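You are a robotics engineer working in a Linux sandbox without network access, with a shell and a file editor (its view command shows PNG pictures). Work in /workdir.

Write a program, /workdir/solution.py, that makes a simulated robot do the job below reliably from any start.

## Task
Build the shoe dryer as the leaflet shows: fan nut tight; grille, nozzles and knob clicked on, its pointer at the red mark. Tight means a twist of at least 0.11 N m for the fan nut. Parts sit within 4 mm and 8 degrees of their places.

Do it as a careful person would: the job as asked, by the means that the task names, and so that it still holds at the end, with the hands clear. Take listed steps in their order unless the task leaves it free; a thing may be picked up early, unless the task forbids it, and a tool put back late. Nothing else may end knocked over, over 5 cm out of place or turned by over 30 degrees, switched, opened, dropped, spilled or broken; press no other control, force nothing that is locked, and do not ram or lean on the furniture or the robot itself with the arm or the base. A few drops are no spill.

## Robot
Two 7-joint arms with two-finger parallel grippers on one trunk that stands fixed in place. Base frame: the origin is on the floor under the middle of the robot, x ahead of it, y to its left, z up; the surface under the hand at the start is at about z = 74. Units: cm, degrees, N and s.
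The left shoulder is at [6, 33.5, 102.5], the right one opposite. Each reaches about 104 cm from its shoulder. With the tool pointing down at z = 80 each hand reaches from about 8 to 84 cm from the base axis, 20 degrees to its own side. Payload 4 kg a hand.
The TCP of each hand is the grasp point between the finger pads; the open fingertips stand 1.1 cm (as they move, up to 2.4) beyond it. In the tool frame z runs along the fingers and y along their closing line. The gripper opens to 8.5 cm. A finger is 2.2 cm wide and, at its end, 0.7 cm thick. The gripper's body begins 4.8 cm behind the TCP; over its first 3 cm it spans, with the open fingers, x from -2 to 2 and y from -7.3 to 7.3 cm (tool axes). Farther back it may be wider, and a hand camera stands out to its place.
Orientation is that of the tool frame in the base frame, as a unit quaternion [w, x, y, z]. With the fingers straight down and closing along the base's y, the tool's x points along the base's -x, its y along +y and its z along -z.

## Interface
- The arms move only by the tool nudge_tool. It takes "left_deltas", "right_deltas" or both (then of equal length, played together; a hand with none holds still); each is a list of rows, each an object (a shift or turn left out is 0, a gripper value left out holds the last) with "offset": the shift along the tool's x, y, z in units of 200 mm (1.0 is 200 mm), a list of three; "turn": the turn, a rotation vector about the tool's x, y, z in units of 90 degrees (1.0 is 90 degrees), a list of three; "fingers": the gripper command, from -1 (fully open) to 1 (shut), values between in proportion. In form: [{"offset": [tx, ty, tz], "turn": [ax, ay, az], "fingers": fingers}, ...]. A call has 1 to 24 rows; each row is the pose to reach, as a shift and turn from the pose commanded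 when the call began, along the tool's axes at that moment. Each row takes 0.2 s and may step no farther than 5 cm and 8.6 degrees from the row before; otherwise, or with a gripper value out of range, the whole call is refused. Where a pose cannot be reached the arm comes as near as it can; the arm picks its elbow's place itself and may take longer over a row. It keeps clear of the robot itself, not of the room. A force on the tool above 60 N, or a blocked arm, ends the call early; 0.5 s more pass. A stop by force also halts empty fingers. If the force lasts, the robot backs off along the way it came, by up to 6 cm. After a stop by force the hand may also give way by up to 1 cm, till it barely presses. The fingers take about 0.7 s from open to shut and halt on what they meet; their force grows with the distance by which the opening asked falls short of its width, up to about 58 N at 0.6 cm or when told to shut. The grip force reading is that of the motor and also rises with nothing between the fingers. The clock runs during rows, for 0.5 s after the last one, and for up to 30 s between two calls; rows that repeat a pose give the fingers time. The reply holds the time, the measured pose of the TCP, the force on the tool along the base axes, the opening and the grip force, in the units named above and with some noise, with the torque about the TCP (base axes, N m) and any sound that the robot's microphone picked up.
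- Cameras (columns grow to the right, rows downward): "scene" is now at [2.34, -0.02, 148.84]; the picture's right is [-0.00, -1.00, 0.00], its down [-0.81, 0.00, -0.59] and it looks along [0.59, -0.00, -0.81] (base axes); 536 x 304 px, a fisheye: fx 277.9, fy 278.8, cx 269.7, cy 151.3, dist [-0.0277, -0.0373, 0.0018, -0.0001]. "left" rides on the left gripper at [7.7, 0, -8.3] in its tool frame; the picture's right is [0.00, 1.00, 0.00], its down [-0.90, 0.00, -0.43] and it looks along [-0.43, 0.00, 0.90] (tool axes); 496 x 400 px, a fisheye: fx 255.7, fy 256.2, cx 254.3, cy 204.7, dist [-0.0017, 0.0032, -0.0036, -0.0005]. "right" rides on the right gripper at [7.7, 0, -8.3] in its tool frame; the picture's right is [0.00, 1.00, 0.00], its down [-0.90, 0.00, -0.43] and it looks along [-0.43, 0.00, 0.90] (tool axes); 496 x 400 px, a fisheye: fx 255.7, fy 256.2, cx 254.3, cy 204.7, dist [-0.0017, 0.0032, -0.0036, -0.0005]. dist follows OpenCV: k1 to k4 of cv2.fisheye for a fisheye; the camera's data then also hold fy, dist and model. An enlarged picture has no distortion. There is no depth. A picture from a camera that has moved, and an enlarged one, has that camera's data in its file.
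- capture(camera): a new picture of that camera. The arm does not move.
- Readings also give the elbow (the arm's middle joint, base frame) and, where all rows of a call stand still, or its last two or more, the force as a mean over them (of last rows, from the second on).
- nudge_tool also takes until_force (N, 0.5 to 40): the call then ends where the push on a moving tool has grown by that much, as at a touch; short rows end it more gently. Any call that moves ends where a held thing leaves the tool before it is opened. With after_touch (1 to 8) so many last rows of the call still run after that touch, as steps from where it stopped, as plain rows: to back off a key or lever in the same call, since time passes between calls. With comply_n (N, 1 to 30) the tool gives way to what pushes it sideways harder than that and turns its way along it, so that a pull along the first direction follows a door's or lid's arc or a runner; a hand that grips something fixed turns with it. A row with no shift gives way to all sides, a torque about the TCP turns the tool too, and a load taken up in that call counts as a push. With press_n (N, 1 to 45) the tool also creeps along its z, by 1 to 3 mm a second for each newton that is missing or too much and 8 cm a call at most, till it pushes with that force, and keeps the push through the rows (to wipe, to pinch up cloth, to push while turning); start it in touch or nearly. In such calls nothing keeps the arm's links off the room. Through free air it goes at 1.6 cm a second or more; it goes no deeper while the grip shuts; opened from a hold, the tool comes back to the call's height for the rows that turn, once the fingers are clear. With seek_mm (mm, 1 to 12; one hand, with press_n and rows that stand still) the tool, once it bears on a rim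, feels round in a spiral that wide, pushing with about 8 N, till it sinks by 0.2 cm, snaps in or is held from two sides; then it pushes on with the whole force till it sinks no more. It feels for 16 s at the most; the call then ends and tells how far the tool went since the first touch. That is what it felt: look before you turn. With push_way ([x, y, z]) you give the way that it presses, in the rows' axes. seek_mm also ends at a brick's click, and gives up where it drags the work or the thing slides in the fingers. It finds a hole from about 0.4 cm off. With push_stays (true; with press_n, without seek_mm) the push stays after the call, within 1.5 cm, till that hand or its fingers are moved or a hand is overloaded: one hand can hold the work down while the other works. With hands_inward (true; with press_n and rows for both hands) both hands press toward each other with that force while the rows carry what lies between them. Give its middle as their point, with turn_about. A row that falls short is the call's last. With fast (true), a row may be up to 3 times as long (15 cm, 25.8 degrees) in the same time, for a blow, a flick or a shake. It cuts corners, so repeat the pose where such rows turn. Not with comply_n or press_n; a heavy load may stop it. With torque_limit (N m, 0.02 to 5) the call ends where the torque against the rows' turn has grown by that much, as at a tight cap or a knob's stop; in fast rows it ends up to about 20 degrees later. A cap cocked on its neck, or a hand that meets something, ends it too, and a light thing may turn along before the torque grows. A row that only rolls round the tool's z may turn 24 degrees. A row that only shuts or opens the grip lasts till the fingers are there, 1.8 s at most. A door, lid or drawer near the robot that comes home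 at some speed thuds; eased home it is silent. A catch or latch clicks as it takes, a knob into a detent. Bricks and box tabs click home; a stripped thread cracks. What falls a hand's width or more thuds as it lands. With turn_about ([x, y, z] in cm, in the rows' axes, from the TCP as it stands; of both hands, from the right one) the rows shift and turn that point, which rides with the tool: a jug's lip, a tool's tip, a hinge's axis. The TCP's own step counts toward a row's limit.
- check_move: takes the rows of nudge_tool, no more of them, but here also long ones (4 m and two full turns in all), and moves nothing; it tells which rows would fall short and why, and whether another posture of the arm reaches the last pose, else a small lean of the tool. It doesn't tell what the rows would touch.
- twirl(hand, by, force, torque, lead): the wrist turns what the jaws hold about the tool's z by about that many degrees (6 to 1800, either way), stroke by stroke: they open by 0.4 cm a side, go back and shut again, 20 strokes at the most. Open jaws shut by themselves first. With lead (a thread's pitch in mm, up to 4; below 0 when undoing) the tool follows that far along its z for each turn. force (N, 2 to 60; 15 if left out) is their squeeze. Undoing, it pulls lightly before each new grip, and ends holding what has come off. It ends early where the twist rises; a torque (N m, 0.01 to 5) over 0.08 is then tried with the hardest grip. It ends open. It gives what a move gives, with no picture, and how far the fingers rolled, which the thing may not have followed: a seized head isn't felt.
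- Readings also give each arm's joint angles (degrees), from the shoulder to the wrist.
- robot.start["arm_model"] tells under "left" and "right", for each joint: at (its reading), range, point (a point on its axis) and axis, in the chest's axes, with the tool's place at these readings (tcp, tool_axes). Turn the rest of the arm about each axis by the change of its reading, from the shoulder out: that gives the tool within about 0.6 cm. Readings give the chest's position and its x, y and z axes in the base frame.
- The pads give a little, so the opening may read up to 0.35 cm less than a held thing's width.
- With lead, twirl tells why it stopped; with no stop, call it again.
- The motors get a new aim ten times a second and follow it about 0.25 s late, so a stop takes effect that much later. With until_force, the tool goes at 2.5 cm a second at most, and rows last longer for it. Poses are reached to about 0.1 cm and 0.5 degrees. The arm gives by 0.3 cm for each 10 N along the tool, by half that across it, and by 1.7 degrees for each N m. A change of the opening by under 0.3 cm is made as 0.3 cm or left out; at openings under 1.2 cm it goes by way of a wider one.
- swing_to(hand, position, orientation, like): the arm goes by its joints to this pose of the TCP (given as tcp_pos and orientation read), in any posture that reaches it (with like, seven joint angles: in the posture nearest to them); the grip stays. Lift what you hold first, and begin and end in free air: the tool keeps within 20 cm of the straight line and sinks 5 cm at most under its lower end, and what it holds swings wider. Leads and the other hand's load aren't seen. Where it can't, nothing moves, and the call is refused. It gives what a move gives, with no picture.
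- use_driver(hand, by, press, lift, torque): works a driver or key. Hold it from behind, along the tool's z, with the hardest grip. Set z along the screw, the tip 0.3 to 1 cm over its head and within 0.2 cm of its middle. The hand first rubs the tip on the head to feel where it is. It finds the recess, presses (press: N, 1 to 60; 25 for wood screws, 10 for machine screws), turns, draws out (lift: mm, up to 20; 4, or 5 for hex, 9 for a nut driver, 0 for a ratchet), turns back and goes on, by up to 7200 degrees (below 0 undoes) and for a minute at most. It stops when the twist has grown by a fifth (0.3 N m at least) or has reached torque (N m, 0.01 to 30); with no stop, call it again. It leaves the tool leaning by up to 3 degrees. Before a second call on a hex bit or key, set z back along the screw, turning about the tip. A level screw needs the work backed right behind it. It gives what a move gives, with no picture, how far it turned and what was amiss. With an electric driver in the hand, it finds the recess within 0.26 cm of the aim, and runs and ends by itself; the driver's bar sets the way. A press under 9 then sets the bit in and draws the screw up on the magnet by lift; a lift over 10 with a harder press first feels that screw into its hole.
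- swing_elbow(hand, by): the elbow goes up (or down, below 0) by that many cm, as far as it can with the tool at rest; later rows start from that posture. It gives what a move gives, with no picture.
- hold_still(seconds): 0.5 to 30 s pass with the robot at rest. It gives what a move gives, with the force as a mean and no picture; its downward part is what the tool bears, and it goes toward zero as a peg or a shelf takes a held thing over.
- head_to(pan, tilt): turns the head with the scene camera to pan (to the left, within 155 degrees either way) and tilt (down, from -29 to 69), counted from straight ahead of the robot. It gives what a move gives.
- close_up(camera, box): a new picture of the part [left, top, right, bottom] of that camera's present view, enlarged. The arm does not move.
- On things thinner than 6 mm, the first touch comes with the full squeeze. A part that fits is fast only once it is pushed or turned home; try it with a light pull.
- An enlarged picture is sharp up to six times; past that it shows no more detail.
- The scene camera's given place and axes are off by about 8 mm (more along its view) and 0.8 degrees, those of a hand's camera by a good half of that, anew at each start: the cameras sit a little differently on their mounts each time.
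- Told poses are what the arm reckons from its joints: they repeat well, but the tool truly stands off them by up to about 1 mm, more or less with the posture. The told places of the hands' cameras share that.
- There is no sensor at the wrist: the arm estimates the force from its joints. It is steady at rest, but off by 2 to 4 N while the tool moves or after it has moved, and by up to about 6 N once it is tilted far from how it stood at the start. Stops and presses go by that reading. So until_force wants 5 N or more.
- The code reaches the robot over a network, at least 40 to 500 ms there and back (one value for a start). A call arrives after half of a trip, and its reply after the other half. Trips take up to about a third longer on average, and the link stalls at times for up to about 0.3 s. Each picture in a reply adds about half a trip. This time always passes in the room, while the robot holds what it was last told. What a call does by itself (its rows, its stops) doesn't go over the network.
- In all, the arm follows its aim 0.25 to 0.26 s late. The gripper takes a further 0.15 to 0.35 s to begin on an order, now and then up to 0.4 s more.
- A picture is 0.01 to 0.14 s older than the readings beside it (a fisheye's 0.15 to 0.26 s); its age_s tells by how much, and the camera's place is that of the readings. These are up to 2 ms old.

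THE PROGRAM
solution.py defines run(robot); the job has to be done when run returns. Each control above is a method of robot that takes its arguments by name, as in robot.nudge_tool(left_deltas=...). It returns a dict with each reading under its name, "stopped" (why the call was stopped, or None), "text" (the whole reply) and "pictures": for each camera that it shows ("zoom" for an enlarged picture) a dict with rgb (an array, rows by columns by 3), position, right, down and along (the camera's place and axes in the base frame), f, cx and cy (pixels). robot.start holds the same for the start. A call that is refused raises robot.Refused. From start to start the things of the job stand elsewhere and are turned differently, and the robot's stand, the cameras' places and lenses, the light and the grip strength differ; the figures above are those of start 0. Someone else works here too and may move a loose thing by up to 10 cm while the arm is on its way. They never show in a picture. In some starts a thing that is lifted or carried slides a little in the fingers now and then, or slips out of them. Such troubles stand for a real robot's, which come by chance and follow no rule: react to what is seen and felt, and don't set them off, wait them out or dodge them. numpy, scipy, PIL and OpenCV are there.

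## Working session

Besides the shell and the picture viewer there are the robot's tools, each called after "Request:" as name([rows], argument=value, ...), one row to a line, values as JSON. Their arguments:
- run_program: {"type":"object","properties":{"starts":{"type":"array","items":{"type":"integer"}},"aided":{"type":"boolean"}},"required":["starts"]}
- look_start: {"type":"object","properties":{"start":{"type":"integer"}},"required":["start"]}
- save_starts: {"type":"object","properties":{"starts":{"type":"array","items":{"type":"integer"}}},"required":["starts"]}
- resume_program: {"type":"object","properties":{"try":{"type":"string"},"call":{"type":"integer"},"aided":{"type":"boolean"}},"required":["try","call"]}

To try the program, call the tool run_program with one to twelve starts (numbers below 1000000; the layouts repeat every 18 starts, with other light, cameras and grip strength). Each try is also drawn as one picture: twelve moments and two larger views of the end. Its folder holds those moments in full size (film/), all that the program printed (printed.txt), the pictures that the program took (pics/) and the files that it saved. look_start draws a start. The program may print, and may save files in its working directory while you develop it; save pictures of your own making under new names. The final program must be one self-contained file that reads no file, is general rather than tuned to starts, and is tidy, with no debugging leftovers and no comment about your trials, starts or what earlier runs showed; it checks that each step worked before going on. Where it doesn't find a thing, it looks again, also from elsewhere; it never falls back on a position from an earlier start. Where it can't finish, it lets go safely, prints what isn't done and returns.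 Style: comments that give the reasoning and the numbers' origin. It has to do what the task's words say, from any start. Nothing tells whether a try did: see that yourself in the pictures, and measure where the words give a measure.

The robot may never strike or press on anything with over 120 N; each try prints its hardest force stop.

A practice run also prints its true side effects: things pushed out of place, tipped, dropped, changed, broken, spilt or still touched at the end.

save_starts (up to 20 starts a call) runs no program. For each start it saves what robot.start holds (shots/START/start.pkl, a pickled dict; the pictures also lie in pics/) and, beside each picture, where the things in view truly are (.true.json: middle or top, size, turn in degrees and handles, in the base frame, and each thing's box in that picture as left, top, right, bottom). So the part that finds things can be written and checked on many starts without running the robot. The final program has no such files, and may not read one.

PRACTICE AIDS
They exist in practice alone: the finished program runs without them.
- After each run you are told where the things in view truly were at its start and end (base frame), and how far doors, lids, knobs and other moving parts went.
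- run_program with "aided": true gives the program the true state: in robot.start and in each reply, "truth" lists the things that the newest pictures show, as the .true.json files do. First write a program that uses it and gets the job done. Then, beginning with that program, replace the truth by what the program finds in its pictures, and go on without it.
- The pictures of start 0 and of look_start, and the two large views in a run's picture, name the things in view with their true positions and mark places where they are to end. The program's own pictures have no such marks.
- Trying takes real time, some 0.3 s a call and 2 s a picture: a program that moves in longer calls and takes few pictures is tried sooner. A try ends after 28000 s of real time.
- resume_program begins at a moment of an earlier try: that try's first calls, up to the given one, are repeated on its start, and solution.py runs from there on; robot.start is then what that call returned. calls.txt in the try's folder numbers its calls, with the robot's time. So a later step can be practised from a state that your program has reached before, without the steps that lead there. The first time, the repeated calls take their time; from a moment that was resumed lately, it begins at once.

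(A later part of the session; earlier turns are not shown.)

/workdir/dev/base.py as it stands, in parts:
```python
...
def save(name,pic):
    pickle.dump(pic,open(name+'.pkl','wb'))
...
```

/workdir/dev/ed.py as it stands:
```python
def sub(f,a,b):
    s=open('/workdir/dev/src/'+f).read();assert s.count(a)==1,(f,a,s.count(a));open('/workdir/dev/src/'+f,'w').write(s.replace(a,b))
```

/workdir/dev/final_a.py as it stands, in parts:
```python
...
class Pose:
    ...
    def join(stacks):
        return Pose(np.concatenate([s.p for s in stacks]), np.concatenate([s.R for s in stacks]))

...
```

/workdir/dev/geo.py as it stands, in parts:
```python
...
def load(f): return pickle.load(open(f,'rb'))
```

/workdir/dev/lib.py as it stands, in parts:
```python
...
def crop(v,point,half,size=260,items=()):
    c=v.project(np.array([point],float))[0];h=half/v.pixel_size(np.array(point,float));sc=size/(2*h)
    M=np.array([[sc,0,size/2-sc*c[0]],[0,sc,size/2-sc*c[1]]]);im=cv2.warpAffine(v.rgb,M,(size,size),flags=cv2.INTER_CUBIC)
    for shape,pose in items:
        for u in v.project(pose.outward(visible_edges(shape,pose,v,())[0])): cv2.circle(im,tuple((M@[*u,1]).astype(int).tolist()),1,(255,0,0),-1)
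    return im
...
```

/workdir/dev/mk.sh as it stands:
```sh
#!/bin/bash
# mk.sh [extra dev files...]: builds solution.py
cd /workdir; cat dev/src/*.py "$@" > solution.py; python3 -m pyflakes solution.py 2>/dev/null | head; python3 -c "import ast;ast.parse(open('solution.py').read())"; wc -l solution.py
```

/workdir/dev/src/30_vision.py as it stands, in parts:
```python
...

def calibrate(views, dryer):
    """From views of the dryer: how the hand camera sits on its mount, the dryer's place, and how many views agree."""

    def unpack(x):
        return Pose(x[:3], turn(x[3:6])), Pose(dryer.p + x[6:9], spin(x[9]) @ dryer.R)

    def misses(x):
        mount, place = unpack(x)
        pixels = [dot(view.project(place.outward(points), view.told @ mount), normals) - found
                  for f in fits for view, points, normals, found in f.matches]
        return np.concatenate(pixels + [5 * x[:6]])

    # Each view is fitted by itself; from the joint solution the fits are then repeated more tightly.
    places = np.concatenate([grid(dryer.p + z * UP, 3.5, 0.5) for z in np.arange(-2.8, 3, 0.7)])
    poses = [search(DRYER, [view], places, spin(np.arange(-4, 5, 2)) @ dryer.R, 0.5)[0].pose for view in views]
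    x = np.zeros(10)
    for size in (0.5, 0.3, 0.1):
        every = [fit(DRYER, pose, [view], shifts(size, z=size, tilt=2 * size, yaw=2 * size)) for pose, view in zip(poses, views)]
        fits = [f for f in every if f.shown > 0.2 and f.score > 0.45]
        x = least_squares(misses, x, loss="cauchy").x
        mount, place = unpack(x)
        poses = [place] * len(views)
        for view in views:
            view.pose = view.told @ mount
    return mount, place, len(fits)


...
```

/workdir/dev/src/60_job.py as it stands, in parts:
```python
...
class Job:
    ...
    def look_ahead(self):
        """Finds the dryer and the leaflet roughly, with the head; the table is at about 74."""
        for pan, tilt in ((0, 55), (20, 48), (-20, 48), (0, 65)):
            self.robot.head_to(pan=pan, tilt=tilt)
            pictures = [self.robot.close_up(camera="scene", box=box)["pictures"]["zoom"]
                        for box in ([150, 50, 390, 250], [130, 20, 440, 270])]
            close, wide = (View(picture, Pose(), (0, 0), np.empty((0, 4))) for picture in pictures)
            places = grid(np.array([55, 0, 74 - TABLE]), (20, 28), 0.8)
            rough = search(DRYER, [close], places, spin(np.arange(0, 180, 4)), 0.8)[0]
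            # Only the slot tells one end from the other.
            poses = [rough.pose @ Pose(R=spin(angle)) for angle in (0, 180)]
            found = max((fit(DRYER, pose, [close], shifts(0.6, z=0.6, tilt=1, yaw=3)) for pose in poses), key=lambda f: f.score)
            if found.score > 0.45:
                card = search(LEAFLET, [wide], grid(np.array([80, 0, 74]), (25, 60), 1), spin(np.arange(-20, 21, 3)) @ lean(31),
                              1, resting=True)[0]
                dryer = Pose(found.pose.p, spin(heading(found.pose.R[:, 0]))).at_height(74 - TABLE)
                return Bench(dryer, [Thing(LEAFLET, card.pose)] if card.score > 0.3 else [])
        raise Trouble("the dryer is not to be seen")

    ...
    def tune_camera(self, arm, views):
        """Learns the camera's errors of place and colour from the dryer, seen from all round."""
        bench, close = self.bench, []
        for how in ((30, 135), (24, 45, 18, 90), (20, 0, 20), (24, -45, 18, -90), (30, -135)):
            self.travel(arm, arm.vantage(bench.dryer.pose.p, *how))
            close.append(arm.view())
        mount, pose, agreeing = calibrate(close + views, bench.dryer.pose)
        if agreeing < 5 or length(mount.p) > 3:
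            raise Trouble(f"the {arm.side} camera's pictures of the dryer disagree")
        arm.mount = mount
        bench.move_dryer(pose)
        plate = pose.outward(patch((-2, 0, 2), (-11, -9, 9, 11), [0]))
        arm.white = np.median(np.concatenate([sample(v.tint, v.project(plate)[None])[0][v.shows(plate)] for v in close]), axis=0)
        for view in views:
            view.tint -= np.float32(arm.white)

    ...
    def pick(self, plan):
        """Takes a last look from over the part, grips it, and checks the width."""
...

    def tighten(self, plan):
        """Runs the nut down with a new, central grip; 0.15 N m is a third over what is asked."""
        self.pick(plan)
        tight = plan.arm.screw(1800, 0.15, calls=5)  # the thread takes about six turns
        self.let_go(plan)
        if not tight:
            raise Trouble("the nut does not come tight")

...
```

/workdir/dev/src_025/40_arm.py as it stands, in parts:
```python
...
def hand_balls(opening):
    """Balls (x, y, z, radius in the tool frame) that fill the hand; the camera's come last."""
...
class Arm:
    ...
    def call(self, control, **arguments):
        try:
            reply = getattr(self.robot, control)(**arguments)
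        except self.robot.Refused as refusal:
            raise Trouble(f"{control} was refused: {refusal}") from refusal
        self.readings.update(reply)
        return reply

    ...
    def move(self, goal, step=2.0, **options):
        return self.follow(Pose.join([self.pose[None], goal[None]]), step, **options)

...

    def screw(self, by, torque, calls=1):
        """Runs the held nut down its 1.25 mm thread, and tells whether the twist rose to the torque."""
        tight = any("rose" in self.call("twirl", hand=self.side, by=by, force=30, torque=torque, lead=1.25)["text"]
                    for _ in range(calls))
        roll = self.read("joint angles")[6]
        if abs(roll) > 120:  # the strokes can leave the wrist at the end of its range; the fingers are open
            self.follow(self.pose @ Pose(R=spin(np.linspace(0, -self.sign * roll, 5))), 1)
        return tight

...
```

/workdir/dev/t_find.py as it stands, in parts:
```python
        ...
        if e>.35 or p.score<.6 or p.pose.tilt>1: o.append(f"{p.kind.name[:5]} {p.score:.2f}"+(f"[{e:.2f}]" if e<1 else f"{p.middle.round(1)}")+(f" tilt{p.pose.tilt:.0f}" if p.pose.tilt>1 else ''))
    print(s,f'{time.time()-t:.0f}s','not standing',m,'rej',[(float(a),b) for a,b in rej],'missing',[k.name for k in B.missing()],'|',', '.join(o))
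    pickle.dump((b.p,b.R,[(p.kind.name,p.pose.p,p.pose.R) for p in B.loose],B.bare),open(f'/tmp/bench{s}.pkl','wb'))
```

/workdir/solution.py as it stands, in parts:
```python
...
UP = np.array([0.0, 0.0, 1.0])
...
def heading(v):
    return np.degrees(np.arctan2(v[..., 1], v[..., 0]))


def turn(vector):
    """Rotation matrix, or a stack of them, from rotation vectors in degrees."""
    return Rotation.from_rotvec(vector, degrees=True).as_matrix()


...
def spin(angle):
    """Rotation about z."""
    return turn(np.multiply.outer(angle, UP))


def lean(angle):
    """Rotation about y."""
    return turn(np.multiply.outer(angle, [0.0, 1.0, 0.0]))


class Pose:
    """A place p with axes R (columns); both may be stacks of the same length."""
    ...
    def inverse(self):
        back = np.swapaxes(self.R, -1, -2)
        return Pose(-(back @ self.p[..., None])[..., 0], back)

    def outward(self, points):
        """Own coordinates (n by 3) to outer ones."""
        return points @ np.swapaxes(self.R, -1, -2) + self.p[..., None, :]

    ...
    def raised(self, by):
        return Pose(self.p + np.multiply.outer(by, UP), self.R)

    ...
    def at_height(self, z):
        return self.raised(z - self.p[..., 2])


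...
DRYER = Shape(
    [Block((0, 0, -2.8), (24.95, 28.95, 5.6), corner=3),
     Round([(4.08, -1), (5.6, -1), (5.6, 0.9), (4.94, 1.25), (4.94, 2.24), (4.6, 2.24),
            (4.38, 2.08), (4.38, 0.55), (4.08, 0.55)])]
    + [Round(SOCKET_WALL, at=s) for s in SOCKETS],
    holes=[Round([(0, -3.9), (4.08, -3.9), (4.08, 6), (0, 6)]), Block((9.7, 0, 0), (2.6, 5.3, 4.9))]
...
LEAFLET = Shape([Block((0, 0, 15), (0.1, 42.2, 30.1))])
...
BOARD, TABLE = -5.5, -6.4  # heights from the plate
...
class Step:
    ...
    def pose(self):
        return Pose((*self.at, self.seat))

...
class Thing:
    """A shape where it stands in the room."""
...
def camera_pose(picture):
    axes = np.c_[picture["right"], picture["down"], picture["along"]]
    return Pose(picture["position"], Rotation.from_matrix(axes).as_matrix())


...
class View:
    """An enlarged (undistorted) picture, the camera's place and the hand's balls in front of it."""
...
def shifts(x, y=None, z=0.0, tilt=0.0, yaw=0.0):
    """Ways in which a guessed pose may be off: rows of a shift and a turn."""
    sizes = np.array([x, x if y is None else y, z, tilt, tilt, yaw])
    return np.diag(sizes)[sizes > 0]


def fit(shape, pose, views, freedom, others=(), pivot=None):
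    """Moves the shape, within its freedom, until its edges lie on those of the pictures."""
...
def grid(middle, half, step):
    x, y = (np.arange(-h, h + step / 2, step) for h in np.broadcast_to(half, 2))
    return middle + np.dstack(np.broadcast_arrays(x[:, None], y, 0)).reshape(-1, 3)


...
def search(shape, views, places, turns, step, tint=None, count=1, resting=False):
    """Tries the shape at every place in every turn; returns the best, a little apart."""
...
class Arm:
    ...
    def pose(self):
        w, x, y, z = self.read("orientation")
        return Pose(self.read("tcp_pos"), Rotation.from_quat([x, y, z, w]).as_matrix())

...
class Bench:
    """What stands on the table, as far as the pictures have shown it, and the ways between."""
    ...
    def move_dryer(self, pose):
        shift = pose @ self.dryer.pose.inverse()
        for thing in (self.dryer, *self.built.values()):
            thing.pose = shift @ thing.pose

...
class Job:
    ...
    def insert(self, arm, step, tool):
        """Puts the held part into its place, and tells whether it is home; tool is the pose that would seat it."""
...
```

Request:
resume_program(try="026_start2009", call=129)

```text
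start 2009: the program ran to its end; ended at 490 s after 1 calls; force stops 0; side effects: none; picture: runs/029_start2009/film.png
truly, at the start (base frame, cm): fan wheel middle [57.2, -29.2, 76.3], turned -115.0 degrees; dust filter middle [42.7, -47.3, 75.9], turned -95.0 degrees; scent cartridge middle [46.0, -40.0, 77.4], turned 1.0 degrees; lint strainer middle [47.5, 14.0, 75.6], turned -90.0 degrees; long air pipe middle [67.5, 35.0, 81.9], turned -90.0 degrees; lint strainer middle [47.5, 21.0, 75.6], turned -90.0 degrees; long air pipe middle [67.5, 21.0, 81.9], turned -90.0 degrees; lint strainer middle [47.5, 28.0, 75.6], turned -90.0 degrees; short air pipe middle [67.5, 14.0, 79.4], turned -90.0 degrees; lint strainer middle [47.5, 35.0, 75.6], turned -90.0 degrees; short air pipe middle [67.5, 28.0, 79.4], turned -90.0 degrees; fan nut middle [42.7, -33.0, 75.5], turned -168.0 degrees; fan grille middle [66.6, -41.8, 76.7], turned -172.0 degrees; timer knob middle [52.8, -39.3, 75.9], turned 133.0 degrees; blue shoe nozzle middle [57.0, 14.0, 78.0], turned -90.0 degrees; blue shoe nozzle middle [57.0, 29.0, 78.0], turned -90.0 degrees
truly, at the end (base frame, cm): fan wheel middle [59.0, -7.0, 78.2], turned -83.0 degrees; dust filter middle [42.7, -47.3, 75.9], turned -95.0 degrees; scent cartridge middle [46.0, -40.0, 77.4], turned 1.0 degrees; lint strainer middle [47.5, 14.0, 75.6], turned -90.0 degrees; long air pipe middle [67.5, 35.0, 81.9], turned -90.0 degrees; lint strainer middle [47.5, 21.0, 75.6], turned -90.0 degrees; long air pipe middle [67.5, 21.0, 81.9], turned -90.0 degrees; lint strainer middle [47.5, 28.0, 75.6], turned -90.0 degrees; short air pipe middle [67.5, 14.0, 79.4], turned -90.0 degrees; lint strainer middle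 [47.5, 35.0, 75.6], turned -90.0 degrees; short air pipe middle [67.5, 28.0, 79.4], turned -90.0 degrees; fan nut middle [59.0, -7.0, 80.3], turned -100.0 degrees; fan grille middle [66.6, -41.8, 76.7], turned -172.0 degrees; timer knob middle [52.8, -39.3, 75.9], turned 133.0 degrees; blue shoe nozzle middle [57.0, 14.0, 78.0], turned -90.0 degrees; blue shoe nozzle middle [57.0, 29.0, 78.0], turned -90.0 degrees
before | clock: 477.9 / right_tcp_pos: [58.98, -7.01, 82.31] / right_contact_force: [1.3, -2.0, -0.2] / right_mean force: [1.35, -2.0, -0.23] / right_moment: [0.21, 0.09, 0.24] / right_grip_width: 3.39 / right_grasp_force: 0.0 / right_joint angles: [26.0, 49.8, 0.0, 71.7, 0.2, 58.4, -15.1] / fingers rolled: 229.0 / strokes: 4 / stopped: the twist at the wrist rose to the torque asked for
next | clock: 490.3 / right_tcp_pos: [58.99, -7.01, 82.32] / right_contact_force: [-0.3, -2.1, -1.0] / right_mean force: [-0.31, -2.03, -0.91] / right_moment: [0.24, -0.23, 0.05] / right_grip_width: 3.39 / right_grasp_force: 0.0 / right_joint angles: [26.5, 49.8, 1.0, 71.7, -0.8, 58.4, -18.8] / fingers rolled: 2.0 / strokes: 2 / stopped: the twist at the wrist rose to the torque asked for
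```

```bash
cd /workdir; dev/mk.sh; md5sum solution.py dev/final_a.py; python3 - <<'EOF'
import pickle,glob,collections
msgs=collections.Counter()
for f in sorted(glob.glob('runs/*/rec.pkl')):
    try: rec=pickle.load(open(f,'rb'))
    except Exception as e: continue
    if isinstance(rec,dict): rec=rec.get('rec',[])
    out=[]
    for i,(name,k,q) in enumerate(rec):
        if name=='twirl' and isinstance(q,dict):
            s=k['hand'];p=rec[i-1][2]
            m=[l for l in q['text'].split('\n') if l.startswith('stopped')]
            msgs[tuple(m)]+=1
            if k['by']>100:
                rolled=[l for l in q['text'].split('\n') if l.startswith('fingers rolled')]
                out.append(f"{p[s+'_tcp_pos'][2]:.2f}>{q[s+'_tcp_pos'][2]:.2f}({rolled[0].split()[-1] if rolled else ''})")
    if out and f>='runs/021': print(f.split('/')[1],' '.join(out))
for m,c in msgs.most_common(): print(c,m)
EOF
```

```text
1754 solution.py
87cb90dae44da42197a0ea867795412c  solution.py
87cb90dae44da42197a0ea867795412c  dev/final_a.py
Traceback (most recent call last):
  File "<stdin>", line 8, in <module>
ValueError: too many values to unpack (expected 3)
```

```bash
cd /workdir; python3 - <<'EOF'
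from PIL import Image, ImageDraw
import glob
tiles=[]
for s in range(2000,2010):
    f=sorted(glob.glob(f'runs/026_start{s}/film/*.png'))[-1]
    im=Image.open(f).convert('RGB').crop((190,20,450,240)).resize((390,330),Image.LANCZOS)
    ImageDraw.Draw(im).text((4,4),str(s),fill='yellow'); tiles.append(im)
M=Image.new('RGB',(390*4,330*3))
for i,t in enumerate(tiles): M.paste(t,(390*(i%4),330*(i//4)))
M.save('/tmp/ends_026.png')
EOF
```

```text
(no output)
```

View /tmp/ends_026.png

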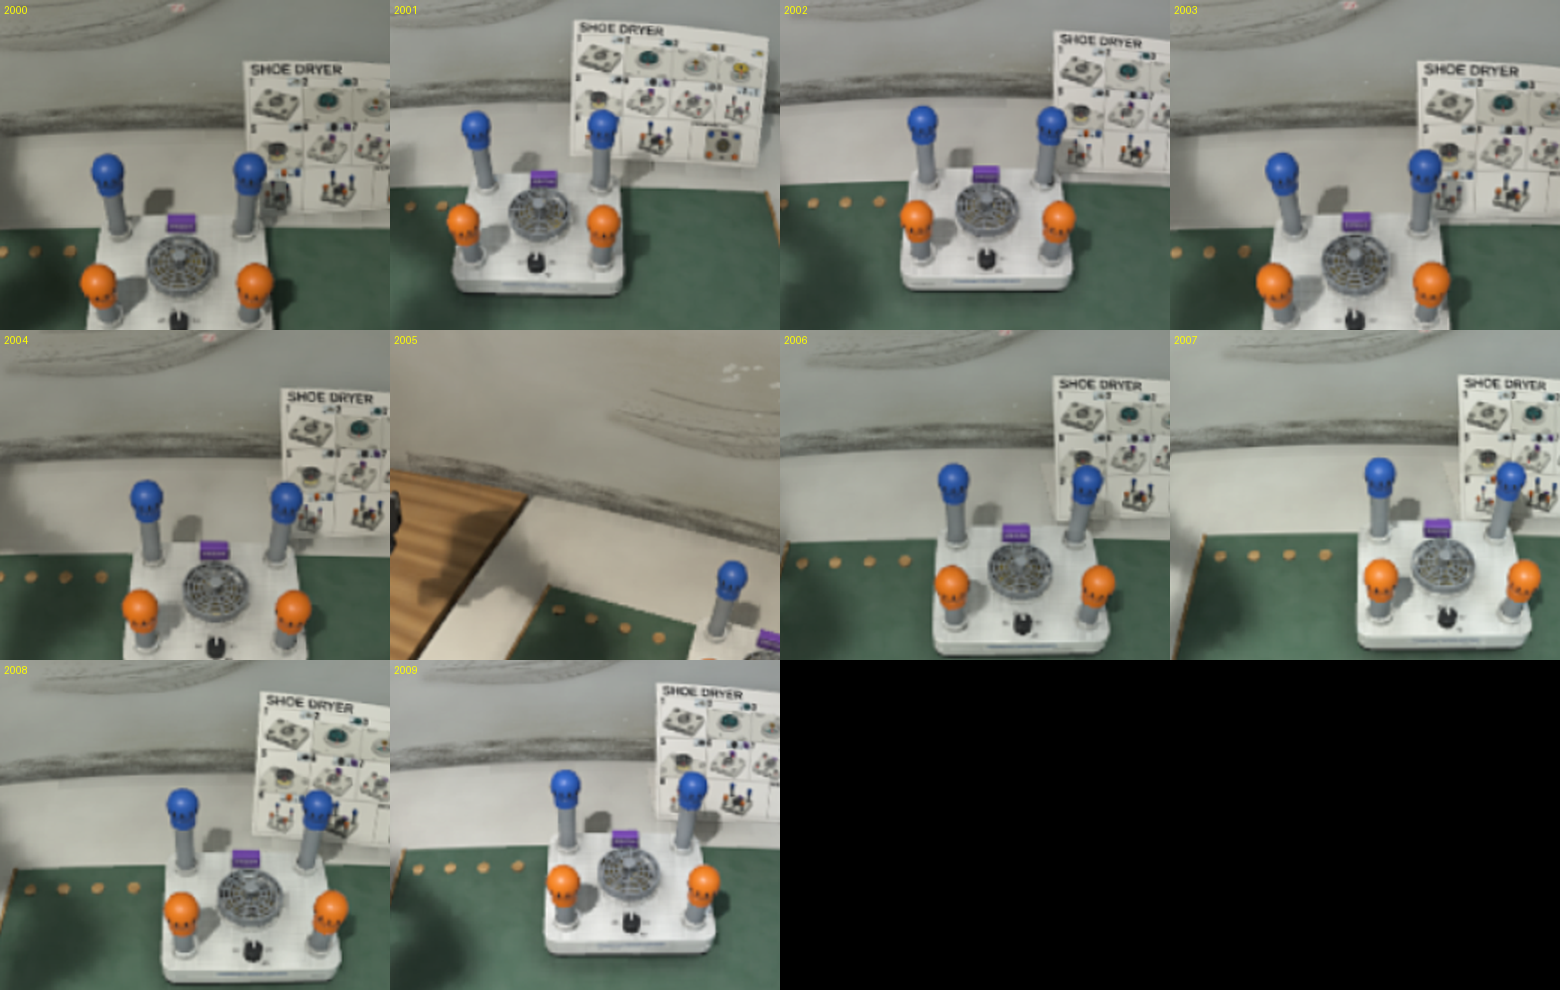

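View /workdir/runs/026_start2005/film.png

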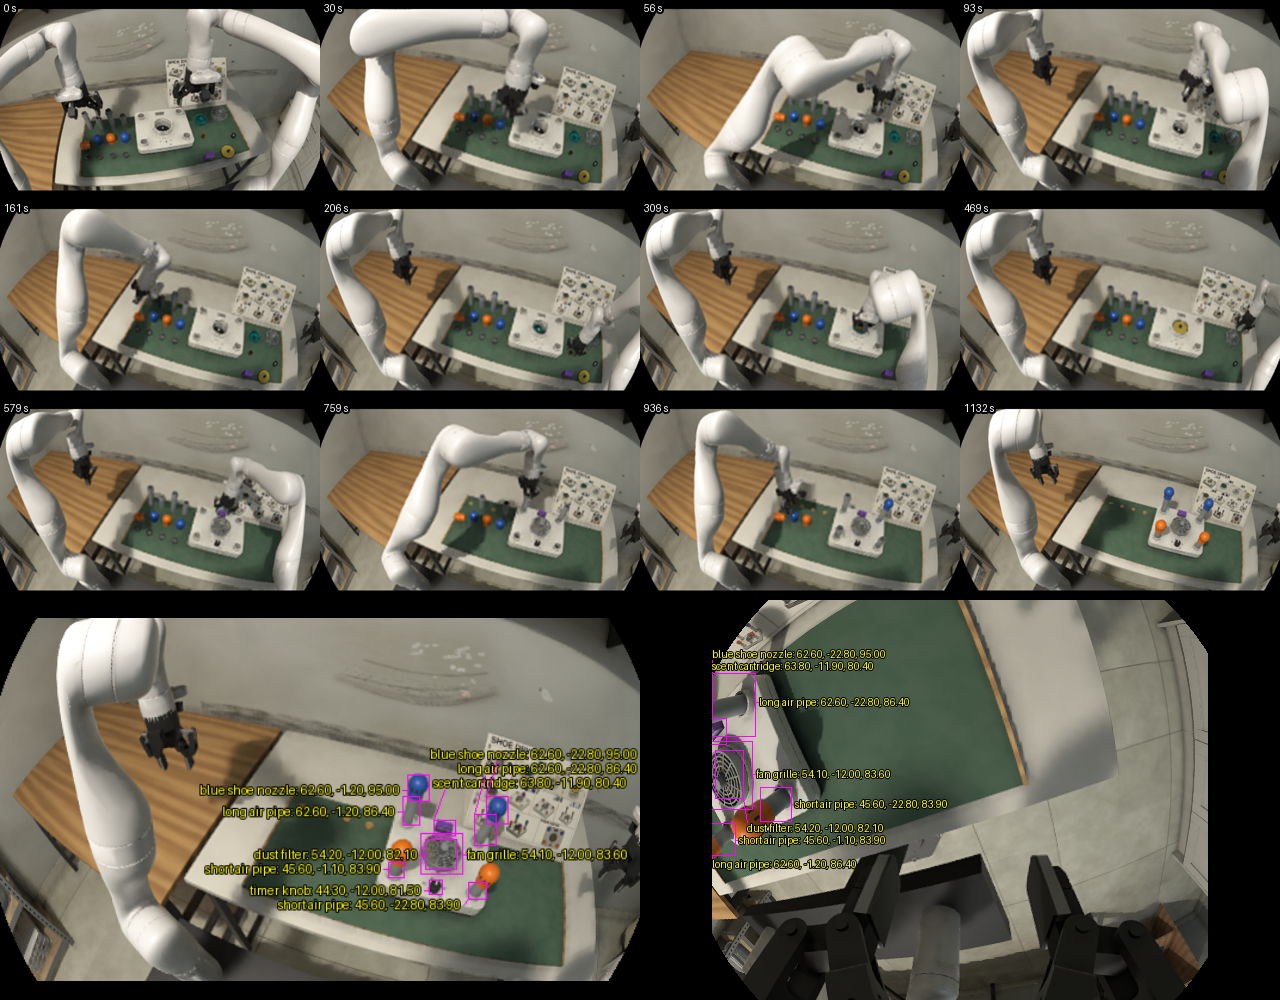

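```bash
cd /workdir; grep -n "rec.pkl" dev/hooks.py; python3 - <<'EOF'
import pickle,glob,collections
msgs=collections.Counter()
for f in sorted(glob.glob('runs/*/rec.pkl')):
    try: rec=pickle.load(open(f,'rb'))
    except Exception as e: continue
    if isinstance(rec,dict): rec=rec.get('rec',[])
    if isinstance(rec,tuple): rec=[r for r in rec if isinstance(r,list)][0]
    rec=[r for r in rec if isinstance(r,tuple) and len(r)==3]
    out=[]
    for i,(name,k,q) in enumerate(rec):
        if name=='twirl' and isinstance(q,dict):
            s=k['hand'];p=rec[i-1][2]
            m=[l for l in q['text'].split('\n') if l.startswith('stopped')]
            msgs[tuple(m)]+=1
            if k['by']>100:
                rolled=[l for l in q['text'].split('\n') if l.startswith('fingers rolled')]
                out.append(f"{p[s+'_tcp_pos'][2]:.2f}>{q[s+'_tcp_pos'][2]:.2f}({rolled[0].split()[-1] if rolled else ''})")
    if out and f>='runs/021': print(f.split('/')[1],' '.join(out))
for m,c in msgs.most_common(): print(c,m)
EOF
for s in $(seq 2000 2009); do echo $s $(grep -c head_to runs/026_start$s/calls.txt); done | tr '\n' ';'
```

```text
74:    pickle.dump((st,_S['rec']),open('rec.pkl','wb'))
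021_start1015 83.21>82.89(930.0) 82.89>82.70(720.0) 82.70>82.62(399.0)
021_start1016 83.11>82.84(920.0) 82.84>82.68(900.0) 82.68>82.63(245.0)
021_start1017 82.98>82.69(910.0) 82.69>82.52(720.0) 82.52>82.43(425.0)
021_start1018 83.16>82.96(920.0) 82.96>82.75(720.0) 82.75>82.73(399.0)
021_start1019 83.18>83.04(910.0) 83.04>82.88(720.0) 82.88>82.81(425.0)
021_start1020 83.09>82.91(910.0) 82.91>82.62(720.0) 82.62>82.50(425.0)
021_start1021 83.02>82.69(920.0) 82.69>82.37(900.0) 82.37>82.29(219.0)
021_start1022 83.13>82.86(910.0) 82.86>82.64(900.0) 82.64>82.56(245.0)
021_start1023 83.19>82.95(910.0) 82.95>82.72(720.0) 82.72>82.60(425.0)
025_start1015 83.04>82.66(930.0) 82.66>82.42(720.0) 82.42>82.31(399.0)
025_start1016 83.14>82.86(920.0) 82.86>82.57(900.0) 82.57>82.47(244.0)
025_start1017 83.11>82.85(930.0) 82.85>82.74(720.0) 82.74>82.69(415.0)
025_start1018 83.13>82.77(920.0) 82.77>82.59(720.0) 82.59>82.47(399.0)
025_start1019 82.99>82.76(910.0) 82.76>82.60(720.0) 82.60>82.58(425.0)
025_start1024 83.09>82.79(930.0) 82.79>82.68(720.0) 82.68>82.55(415.0)
025_start1025 83.06>82.86(910.0) 82.86>82.73(720.0) 82.73>82.56(425.0)
025_start1026 83.05>82.86(910.0) 82.86>82.77(900.0) 82.77>82.77(219.0)
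025_start1027 83.08>82.74(910.0) 82.74>82.60(720.0) 82.60>82.56(425.0)
138 ()
39 ('stopped: the twist at the wrist rose to the torque asked for',)
2000 1;2001 1;2002 1;2003 1;2004 1;2005 2;2006 1;2007 1;2008 1;2009 1;
```

```bash
cd /workdir; ls runs/026_start2005/pics | head -12; cat > dev/t_head.py <<'EOF'
import sys,glob,json,time
sys.path.insert(0,'/workdir')
from solution import *
from PIL import Image
def load(f):
    d=json.load(open(f.replace('.png','.json')))
    d={k:(np.array(v) if isinstance(v,list) else v) for k,v in d.items()}
    d['rgb']=np.array(Image.open(f).convert('RGB')); return d
for run in sys.argv[1:]:
    fs=[f for f in sorted(glob.glob(run+'/pics/*.png')) if 'zoom' in f][:4]
    for f in fs[::2]:
        p=load(f)
        if p['position'][2]<140: continue
        close=View(p,Pose(),(0,0),np.empty((0,4)))
        places=grid(np.array([55,0,74-TABLE]),(20,28),0.8)
        rough=search(DRYER,[close],places,spin(np.arange(0,180,4)),0.8)[0]
        poses=[rough.pose@Pose(R=spin(a)) for a in (0,180)]
        fits=[fit(DRYER,q,[close],shifts(0.6,z=0.6,tilt=1,yaw=3)) for q in poses]
        b=max(fits,key=lambda f:f.score)
        print(run[-13:],f.split('/')[-1],f'rough {rough.score:.2f}',[round(x.score,3) for x in fits],np.round(b.pose.p,1),round(float(heading(b.pose.R[:,0])),1),flush=True)
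EOF
python3 -c "
import json,glob
f=[f for f in sorted(glob.glob('runs/026_start2005/pics/*.json')) if 'zoom' in f][0];print(f,list(json.load(open(f))))"; timeout 550 python3 dev/t_head.py runs/026_start20?? runs/025_start10??
```

```text
000_left.json
000_left.png
000_right.json
000_right.png
000_scene.json
000_scene.png
008_zoom.json
008_zoom.png
009_zoom.json
009_zoom.png
012_zoom.json
012_zoom.png
runs/026_start2005/pics/008_zoom.json ['position', 'right', 'down', 'along', 'f', 'cx', 'cy', 'age_s']
026_start2000 008_zoom.png rough 0.59 [np.float64(0.815), np.float64(0.787)] [48.2  3.  81.3] 0.0
026_start2001 008_zoom.png rough 0.58 [np.float64(0.748), np.float64(0.725)] [59.1  8.6 81.2] -0.4
026_start2002 008_zoom.png rough 0.55 [np.float64(0.745), np.float64(0.715)] [60.  -1.5 81.5] 0.1
026_start2003 008_zoom.png rough 0.54 [np.float64(0.816), np.float64(0.786)] [48.2  1.9 81.9] 0.2
026_start2004 008_zoom.png rough 0.56 [np.float64(0.787), np.float64(0.756)] [49.3 -2.8 81. ] -0.5
026_start2005 008_zoom.png rough 0.51 [np.float64(0.448), np.float64(0.427)] [ 52.  -10.2  79.8] 0.0
026_start2005 012_zoom.png rough 0.50 [np.float64(0.508), np.float64(0.49)] [ 51.9 -10.9  80.1] -0.1
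026_start2006 008_zoom.png rough 0.59 [np.float64(0.811), np.float64(0.777)] [53.8 -7.1 80.5] 0.5
026_start2007 008_zoom.png rough 0.60 [np.float64(0.757), np.float64(0.726)] [ 54.5 -12.8  81. ] -0.3
026_start2008 008_zoom.png rough 0.59 [np.float64(0.791), np.float64(0.759)] [53.4 -8.6 81.6] 0.0
026_start2009 008_zoom.png rough 0.57 [np.float64(0.731), np.float64(0.703)] [59.5 -7.1 81.2] 0.3
025_start1015 008_zoom.png rough 0.61 [np.float64(0.793), np.float64(0.761)] [ 53.4 -10.3  81.4] 0.7
025_start1016 008_zoom.png rough 0.59 [np.float64(0.779), np.float64(0.749)] [54.8 -8.7 80.1] -0.7
025_start1017 008_zoom.png rough 0.59 [np.float64(0.753), np.float64(0.724)] [ 52.5 -10.1  80.5] -0.1
025_start1018 008_zoom.png rough 0.58 [np.float64(0.743), np.float64(0.712)] [52.8 -7.  79.8] -0.1
025_start1019 008_zoom.png rough 0.52 [np.float64(0.682), np.float64(0.658)] [58.1 -6.7 79.9] 1.4
025_start1024 008_zoom.png rough 0.53 [np.float64(0.76), np.float64(0.729)] [ 55.1 -11.4  81.3] 1.1
025_start1025 008_zoom.png rough 0.52 [np.float64(0.745), np.float64(0.716)] [55.5  4.5 81.4] 1.0
025_start1026 008_zoom.png rough 0.56 [np.float64(0.776), np.float64(0.745)] [58.2 -6.6 81.4] 0.7
025_start1027 008_zoom.png rough 0.59 [np.float64(0.832), np.float64(0.802)] [48.8 -1.2 80.4] -0.0
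```

```bash
cd /workdir; cat > /tmp/e4.py <<'EOF'
import sys
sys.path.insert(0,'dev')
from ed import sub
sub('30_vision.py', '''def calibrate(views, dryer):
''', '''def fit_either_way(pose, views, freedom):
    """Fits the dryer both ways round: only the slot tells one end from the other."""
    return max((fit(DRYER, pose @ Pose(R=spin(angle)), views, freedom) for angle in (0, 180)), key=lambda f: f.score)


def calibrate(views, dryer):
''')
sub('30_vision.py', '''    # Each view is fitted by itself; from the joint solution the fits are then repeated more tightly.
    places = np.concatenate([grid(dryer.p + z * UP, 3.5, 0.5) for z in np.arange(-2.8, 3, 0.7)])
''', '''    # Each view is fitted by itself, within 5.5 cm: four times what the head's camera is off by as a rule.
    # From the joint solution the fits are then repeated more tightly.
    places = np.concatenate([grid(dryer.p + z * UP, 5.5, 0.5) for z in np.arange(-2.8, 3, 0.7)])
''')
sub('60_job.py', '''            places = grid(np.array([55, 0, 74 - TABLE]), (20, 28), 0.8)
            rough = search(DRYER, [close], places, spin(np.arange(0, 180, 4)), 0.8)[0]
            # Only the slot tells one end from the other.
            poses = [rough.pose @ Pose(R=spin(angle)) for angle in (0, 180)]
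            found = max((fit(DRYER, pose, [close], shifts(0.6, z=0.6, tilt=1, yaw=3)) for pose in poses), key=lambda f: f.score)
''', '''            places = np.concatenate([grid(np.array([55, 0, 74 - TABLE + z]), (20, 28), 0.8) for z in (-2, 0, 2)])
            found = search(DRYER, [close], places, spin(np.arange(0, 180, 4)), 0.8)[0]
            for _ in range(3):  # the camera may be off by more than one fit makes up for
                found = fit_either_way(found.pose, [close], shifts(0.6, z=0.6, tilt=1, yaw=3))
''')
sub('60_job.py', '''        bench.move_dryer(pose)
        plate''', '''        bench.move_dryer(fit_either_way(pose, close, shifts(0.01)).pose)
        plate''')
EOF
python3 /tmp/e4.py; dev/mk.sh; cat > dev/t_head2.py <<'EOF'
import sys,glob,json,time
sys.path.insert(0,'/workdir')
from solution import *
from PIL import Image
def load(f):
    d=json.load(open(f.replace('.png','.json')))
    d={k:(np.array(v) if isinstance(v,list) else v) for k,v in d.items()}
    d['rgb']=np.array(Image.open(f).convert('RGB')); return d
rng=np.random.default_rng(1)
for run in sys.argv[1:]:
    f=[f for f in sorted(glob.glob(run+'/pics/*.png')) if 'zoom' in f][0]
    p=load(f); out=[]
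    for k in range(3):
        err=Pose(rng.normal(0,1,3)*[1,1,1.6]*(k>0),turn(rng.normal(0,1,3)*(k>0)))
        close=View(p,err,(0,0),np.empty((0,4))); t=time.time()
        places=np.concatenate([grid(np.array([55,0,74-TABLE+z]),(20,28),0.8) for z in (-2,0,2)])
        found=search(DRYER,[close],places,spin(np.arange(0,180,4)),0.8)[0]; sc=[]
        for _ in range(3):
            found=fit_either_way(found.pose,[close],shifts(0.6,z=0.6,tilt=1,yaw=3)); sc.append(f'{found.score:.2f}')
        out.append('/'.join(sc)+f" {np.round(found.pose.p,1)} y{heading(found.pose.R[:,0]):.0f}")
    print(run[-4:],' | '.join(out),f'{time.time()-t:.0f}s',flush=True)
EOF
(OMP_NUM_THREADS=1 timeout 560 python3 dev/t_head2.py runs/026_start200[0-4] runs/025_start1019 > /tmp/h1.txt &) ; OMP_NUM_THREADS=1 timeout 560 python3 dev/t_head2.py runs/026_start200[5-9] runs/025_start1025; sleep 5; cat /tmp/h1.txt
```

```text
1759 solution.py
2005 0.78/0.78/0.79 [ 54.3 -11.1  77.3] y0 | 0.77/0.78/0.79 [ 54.4 -10.7  76.7] y-0 | 0.79/0.79/0.79 [ 54.8 -10.5  78.6] y0 2s
2006 0.81/0.81/0.81 [53.7 -7.1 80.5] y0 | 0.81/0.81/0.81 [54.6 -4.7 81.5] y0 | 0.80/0.81/0.81 [ 56.6 -10.2  83.6] y-0 2s
2007 0.76/0.76/0.76 [ 54.4 -12.7  81.2] y-0 | 0.76/0.76/0.76 [ 55.3 -12.7  82. ] y0 | 0.75/0.76/0.77 [ 53.  -14.4  79.7] y-0 2s
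2008 0.79/0.80/0.80 [53.2 -8.6 81.8] y-0 | 0.79/0.80/0.80 [50.8 -8.9 82. ] y0 | 0.78/0.80/0.81 [ 51.3 -10.6  83.9] y-0 2s
2009 0.72/0.73/0.74 [59.4 -7.1 81.3] y0 | 0.62/0.62/0.73 [60.7 -4.3 80.9] y2 | 0.73/0.74/0.74 [58.2 -8.7 81.7] y-0 2s
1025 0.74/0.75/0.75 [55.4  4.5 81.6] y1 | 0.74/0.75/0.75 [54.5  5.5 83.8] y1 | 0.74/0.75/0.75 [56.2  6.1 79.9] y3 2s
2000 0.81/0.82/0.82 [48.1  3.  81.4] y-0 | 0.82/0.82/0.82 [48.3  3.5 80.8] y-0 | 0.82/0.82/0.82 [48.5  3.6 82.6] y0 2s
2001 0.75/0.75/0.75 [59.   8.6 81.3] y-0 | 0.75/0.75/0.75 [59.9 10.9 82.2] y-1 | 0.73/0.75/0.75 [62.1  5.4 84.5] y-1 2s
2002 0.73/0.74/0.75 [59.8 -1.5 81.7] y0 | 0.74/0.75/0.75 [60.7 -1.4 82.4] y1 | 0.74/0.75/0.75 [58.4 -3.1 79.9] y0 2s
2003 0.83/0.83/0.83 [48.   1.9 82.1] y0 | 0.82/0.83/0.83 [45.6  1.5 82.3] y0 | 0.81/0.83/0.83 [46.2 -0.1 84. ] y-0 2s
2004 0.79/0.79/0.79 [49.2 -2.8 81.1] y-1 | 0.79/0.79/0.79 [50.6 -0.4 80.5] y1 | 0.78/0.79/0.79 [48.1 -4.3 81.5] y-1 2s
1019 0.68/0.70/0.70 [58.2 -6.7 79.7] y1 | 0.69/0.70/0.70 [57.2 -5.6 81.8] y1 | 0.69/0.70/0.70 [59.4 -5.  78.1] y3 2s
```

```bash
cd /workdir; cat > /tmp/e5.py <<'EOF'
import sys
sys.path.insert(0,'dev')
from ed import sub
sub('60_job.py', '''                card = search(LEAFLET, [wide], grid(np.array([80, 0, 74]), (25, 60), 1), spin(np.arange(-20, 21, 3)) @ lean(31),
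                              1, resting=True)[0]
                dryer = Pose(found.pose.p, spin(heading(found.pose.R[:, 0]))).at_height(74 - TABLE)
                return Bench(dryer, [Thing(LEAFLET, card.pose)] if card.score > 0.3 else [])
''', '''                table = found.pose.p[2] + TABLE  # as this camera sees it; heights are what it tells worst
                places = grid(np.array([80, 0, table]), (25, 60), 1)
                card = search(LEAFLET, [wide], places, spin(np.arange(-20, 21, 3)) @ lean(31), 1, resting=True)[0]
                dryer = Pose(found.pose.p, spin(heading(found.pose.R[:, 0]))).raised(74 - table)
                return Bench(dryer, [Thing(LEAFLET, card.pose.raised(74 - table))] if card.score > 0.3 else [])
''')
sub('40_arm.py', '''    def screw(self, by, torque, calls=1):
        """Runs the held nut down its 1.25 mm thread, and tells whether the twist rose to the torque."""
        tight = any("rose" in self.call("twirl", hand=self.side, by=by, force=30, torque=torque, lead=1.25)["text"]
                    for _ in range(calls))
        roll''', '''    def screw(self, by, torque, calls=1, floor=-np.inf):
        """Runs the held nut down its 1.25 mm thread, and tells whether the twist rose to the torque."""
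        start, sunk = self.pose, 0
        for _ in range(calls):
            if sunk:  # the tool lags behind the nut, and would in the end lose it
                self.move(Pose(start.p, self.pose.R).at_height(max(start.p[2] - sunk, floor)))
            reply = self.call("twirl", hand=self.side, by=by, force=30, torque=torque, lead=1.25)
            tight = "rose to the torque" in reply["text"]
            if tight or self.width < 1:
                break
            sunk += 0.125 * reply["fingers rolled"] / 360
        roll''')
sub('60_job.py', '''    def tighten(self, plan):
        """Runs the nut down with a new, central grip; 0.15 N m is a third over what is asked."""
        self.pick(plan)
        tight = plan.arm.screw(1800, 0.15, calls=5)  # the thread takes about six turns
''', '''    def tighten(self, plan):
        """Runs the nut down with a new, central grip; 0.15 N m is a third over what is asked."""
        self.pick(plan)
        seated = plan.goal @ plan.grasp  # any lower, the pads would take the fan's hub too
        tight = plan.arm.screw(1800, 0.15, calls=5, floor=seated.p[2])  # the thread takes about six turns
''')
EOF
python3 /tmp/e5.py; dev/mk.sh; python3 - <<'EOF'
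import pickle
st,rec=pickle.load(open('/workdir/runs/025_start1027/rec.pkl','rb'))
q=[r for r in rec if r[0]=='twirl'][1][2]
print({k:v for k,v in q.items() if k not in('text','truth','pictures') and not k.startswith(('left','right','chest'))})
EOF
cat > dev/t_cal3.py <<'EOF'
import sys,glob,json,time
sys.path.insert(0,'/workdir')
from solution import *
from PIL import Image
def load(f):
    d=json.load(open(f.replace('.png','.json')))
    d={k:(np.array(v) if isinstance(v,list) else v) for k,v in d.items()}
    d['rgb']=np.array(Image.open(f).convert('RGB')); return d
CAM=Pose([7.7,0,-8.3],Rotation.from_matrix(np.c_[[0,1,0],[-0.9,0,-0.43],[-0.43,0,0.9]]).as_matrix())
rng=np.random.default_rng(2)
for run in sys.argv[1:]:
    ps=[load(f) for f in [f for f in sorted(glob.glob(run+'/pics/*.png')) if 'zoom' in f][:13]]
    head=[p for p in ps if p['position'][2]>145 and abs(p['position'][1])<5 and p['position'][0]<10]
    hand=ps[len(head):][:9]
    close,wide=(View(p,Pose(),(0,0),np.empty((0,4))) for p in head[:2])
    places=np.concatenate([grid(np.array([55,0,74-TABLE+z]),(20,28),0.8) for z in (-2,0,2)])
    found=search(DRYER,[close],places,spin(np.arange(0,180,4)),0.8)[0]
    for _ in range(3): found=fit_either_way(found.pose,[close],shifts(0.6,z=0.6,tilt=1,yaw=3))
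    table=found.pose.p[2]+TABLE
    cards=[search(LEAFLET,[wide],grid(np.array([80,0,z]),(25,60),1),spin(np.arange(-20,21,3))@lean(31),1,resting=True)[0] for z in (74,table)]
    print(run[-4:],'card',[(round(float(c.score),2),np.round(c.pose.p[:2]-found.pose.p[:2],0).tolist()) for c in cards],end=' ')
    for k in range(2):
        views=[]
        for p in hand:
            tool=camera_pose(p)@CAM.inverse(); b=hand_balls(0)[:-4]
            views.append(View(p,Pose(),(0,0),np.c_[tool.outward(b[:,:3]),b[:,3]]))
        a=rng.uniform(0,360)
        d=Pose(found.pose.p+k*4*spin(a)[0],spin(heading(found.pose.R[:,0])+180*k)).raised(74-table); t=time.time()
        mount,pose,n=calibrate(views[4:]+views[:4],d)
        sc=[fit(DRYER,pose@Pose(R=spin(a)),views[4:],shifts(0.01)).score for a in (0,180)]
        print('|',n,np.round(pose.p,2),np.round(sc,3),f'{time.time()-t:.0f}s',end=' ')
    print(flush=True)
EOF
(OMP_NUM_THREADS=1 timeout 540 python3 dev/t_cal3.py runs/026_start200[0-4] > /tmp/h1.txt 2>&1 &) ; OMP_NUM_THREADS=1 timeout 540 python3 dev/t_cal3.py runs/026_start200[5-9]; sleep 20; cat /tmp/h1.txt
```

```text
1768 solution.py
{'stopped': None, 'clock': 273.4, 'head pan, tilt': [0.0, 55.0], 'fingers rolled': 910.0, 'strokes': 6}
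2005 card [(0.34, [-7.0, 26.0]), (0.51, [19.0, -29.0])] | 8 [ 54.04 -11.95  80.37] [0.77  0.743] 5s | 8 [ 54.04 -11.95  80.37] [0.743 0.77 ] 4s 
2006 card [(0.55, [23.0, -31.0]), (0.56, [23.0, -31.0])] | 8 [54.09 -6.97 80.41] [0.749 0.723] 4s | 8 [54.09 -6.97 80.42] [0.723 0.749] 4s 
2007 card [(0.55, [23.0, -28.0]), (0.53, [22.0, -28.0])] | 8 [ 54.09 -11.86  80.37] [0.739 0.715] 4s | 8 [ 54.09 -11.86  80.37] [0.715 0.738] 4s 
2008 card [(0.51, [25.0, -25.0]), (0.56, [23.0, -24.0])] | 8 [54.15 -6.97 80.45] [0.754 0.73 ] 5s | 8 [54.15 -6.97 80.45] [0.73  0.755] 4s 
2009 card [(0.52, [27.0, -30.0]), (0.57, [25.0, -29.0])] | 8 [59.   -6.98 80.41] [0.731 0.706] 4s | 8 [59.   -6.98 80.41] [0.706 0.73 ] 4s 
2000 card [(0.52, [22.0, -35.0]), (0.57, [20.0, -34.0])] | 8 [48.95  3.04 80.43] [0.777 0.749] 4s | 8 [48.95  3.04 80.43] [0.75  0.777] 4s 
2001 card [(0.53, [25.0, -25.0]), (0.56, [23.0, -25.0])] | 8 [59.02  8.08 80.44] [0.765 0.739] 5s | 8 [59.02  8.08 80.44] [0.74  0.765] 4s 
2002 card [(0.52, [22.0, -37.0]), (0.54, [19.0, -36.0])] | 8 [59.08 -1.88 80.42] [0.734 0.709] 4s | 8 [59.08 -1.88 80.42] [0.709 0.733] 4s 
2003 card [(0.45, [21.0, -34.0]), (0.51, [18.0, -33.0])] | 8 [49.07  2.93 80.4 ] [0.776 0.751] 4s | 8 [49.07  2.93 80.4 ] [0.751 0.777] 5s 
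2004 card [(0.52, [23.0, -36.0]), (0.52, [21.0, -35.0])] | 8 [48.97 -1.97 80.45] [0.716 0.691] 5s | 8 [48.97 -1.97 80.45] [0.691 0.716] 5s 
```

```bash
cd /workdir; cat > /tmp/e6.py <<'EOF'
import sys
sys.path.insert(0,'dev')
from ed import sub
sub('60_job.py', 'if card.score > 0.3 else', 'if card.score > 0.4 else')
sub('40_arm.py', 'reply["fingers rolled"] / 360', 'reply.get("fingers rolled", 0) / 360')
EOF
python3 /tmp/e6.py; dev/mk.sh; awk 'length>130{print FILENAME": "FNR": "length}' solution.py; cp solution.py dev/final_b.py; md5sum solution.py; grep -n "def screw" -A 18 solution.py; grep -n "def look_ahead" -A 21 solution.py
```

```text
1768 solution.py
ecb534f1a2b671e1dc07743445dbacd2  solution.py
894:    def screw(self, by, torque, calls=1, floor=-np.inf):
895-        """Runs the held nut down its 1.25 mm thread, and tells whether the twist rose to the torque."""
896-        start, sunk = self.pose, 0
897-        for _ in range(calls):
898-            if sunk:  # the tool lags behind the nut, and would in the end lose it
899-                self.move(Pose(start.p, self.pose.R).at_height(max(start.p[2] - sunk, floor)))
900-            reply = self.call("twirl", hand=self.side, by=by, force=30, torque=torque, lead=1.25)
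901-            tight = "rose to the torque" in reply["text"]
902-            if tight or self.width < 1:
903-                break
904-            sunk += 0.125 * reply.get("fingers rolled", 0) / 360
905-        roll = self.read("joint angles")[6]
906-        if abs(roll) > 120:  # the strokes can leave the wrist at the end of its range; the fingers are open
907-            self.follow(self.pose @ Pose(R=spin(np.linspace(0, -self.sign * roll, 5))), 1)
908-        return tight
909-
910-    def swing(self, goal):
911-        """Goes by the joints into the posture that the reach model assumes."""
912-        x, y, z, w = Rotation.from_matrix(goal.R).as_quat()
1389:    def look_ahead(self):
1390-        """Finds the dryer and the leaflet roughly, with the head; the table is at about 74."""
1391-        for pan, tilt in ((0, 55), (20, 48), (-20, 48), (0, 65)):
1392-            self.robot.head_to(pan=pan, tilt=tilt)
1393-            pictures = [self.robot.close_up(camera="scene", box=box)["pictures"]["zoom"]
1394-                        for box in ([150, 50, 390, 250], [130, 20, 440, 270])]
1395-            close, wide = (View(picture, Pose(), (0, 0), np.empty((0, 4))) for picture in pictures)
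1396-            places = np.concatenate([grid(np.array([55, 0, 74 - TABLE + z]), (20, 28), 0.8) for z in (-2, 0, 2)])
1397-            found = search(DRYER, [close], places, spin(np.arange(0, 180, 4)), 0.8)[0]
1398-            for _ in range(3):  # the camera may be off by more than one fit makes up for
1399-                found = fit_either_way(found.pose, [close], shifts(0.6, z=0.6, tilt=1, yaw=3))
1400-            if found.score > 0.45:
1401-                table = found.pose.p[2] + TABLE  # as this camera sees it; heights are what it tells worst
1402-                places = grid(np.array([80, 0, table]), (25, 60), 1)
1403-                card = search(LEAFLET, [wide], places, spin(np.arange(-20, 21, 3)) @ lean(31), 1, resting=True)[0]
1404-                dryer = Pose(found.pose.p, spin(heading(found.pose.R[:, 0]))).raised(74 - table)
1405-                return Bench(dryer, [Thing(LEAFLET, card.pose.raised(74 - table))] if card.score > 0.4 else [])
1406-        raise Trouble("the dryer is not to be seen")
1407-
1408-    def overview(self, arm, out=0):
1409-        """Pictures of the arm's half of the table, from over the tallest part; out widens the round."""
1410-        views = []
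```

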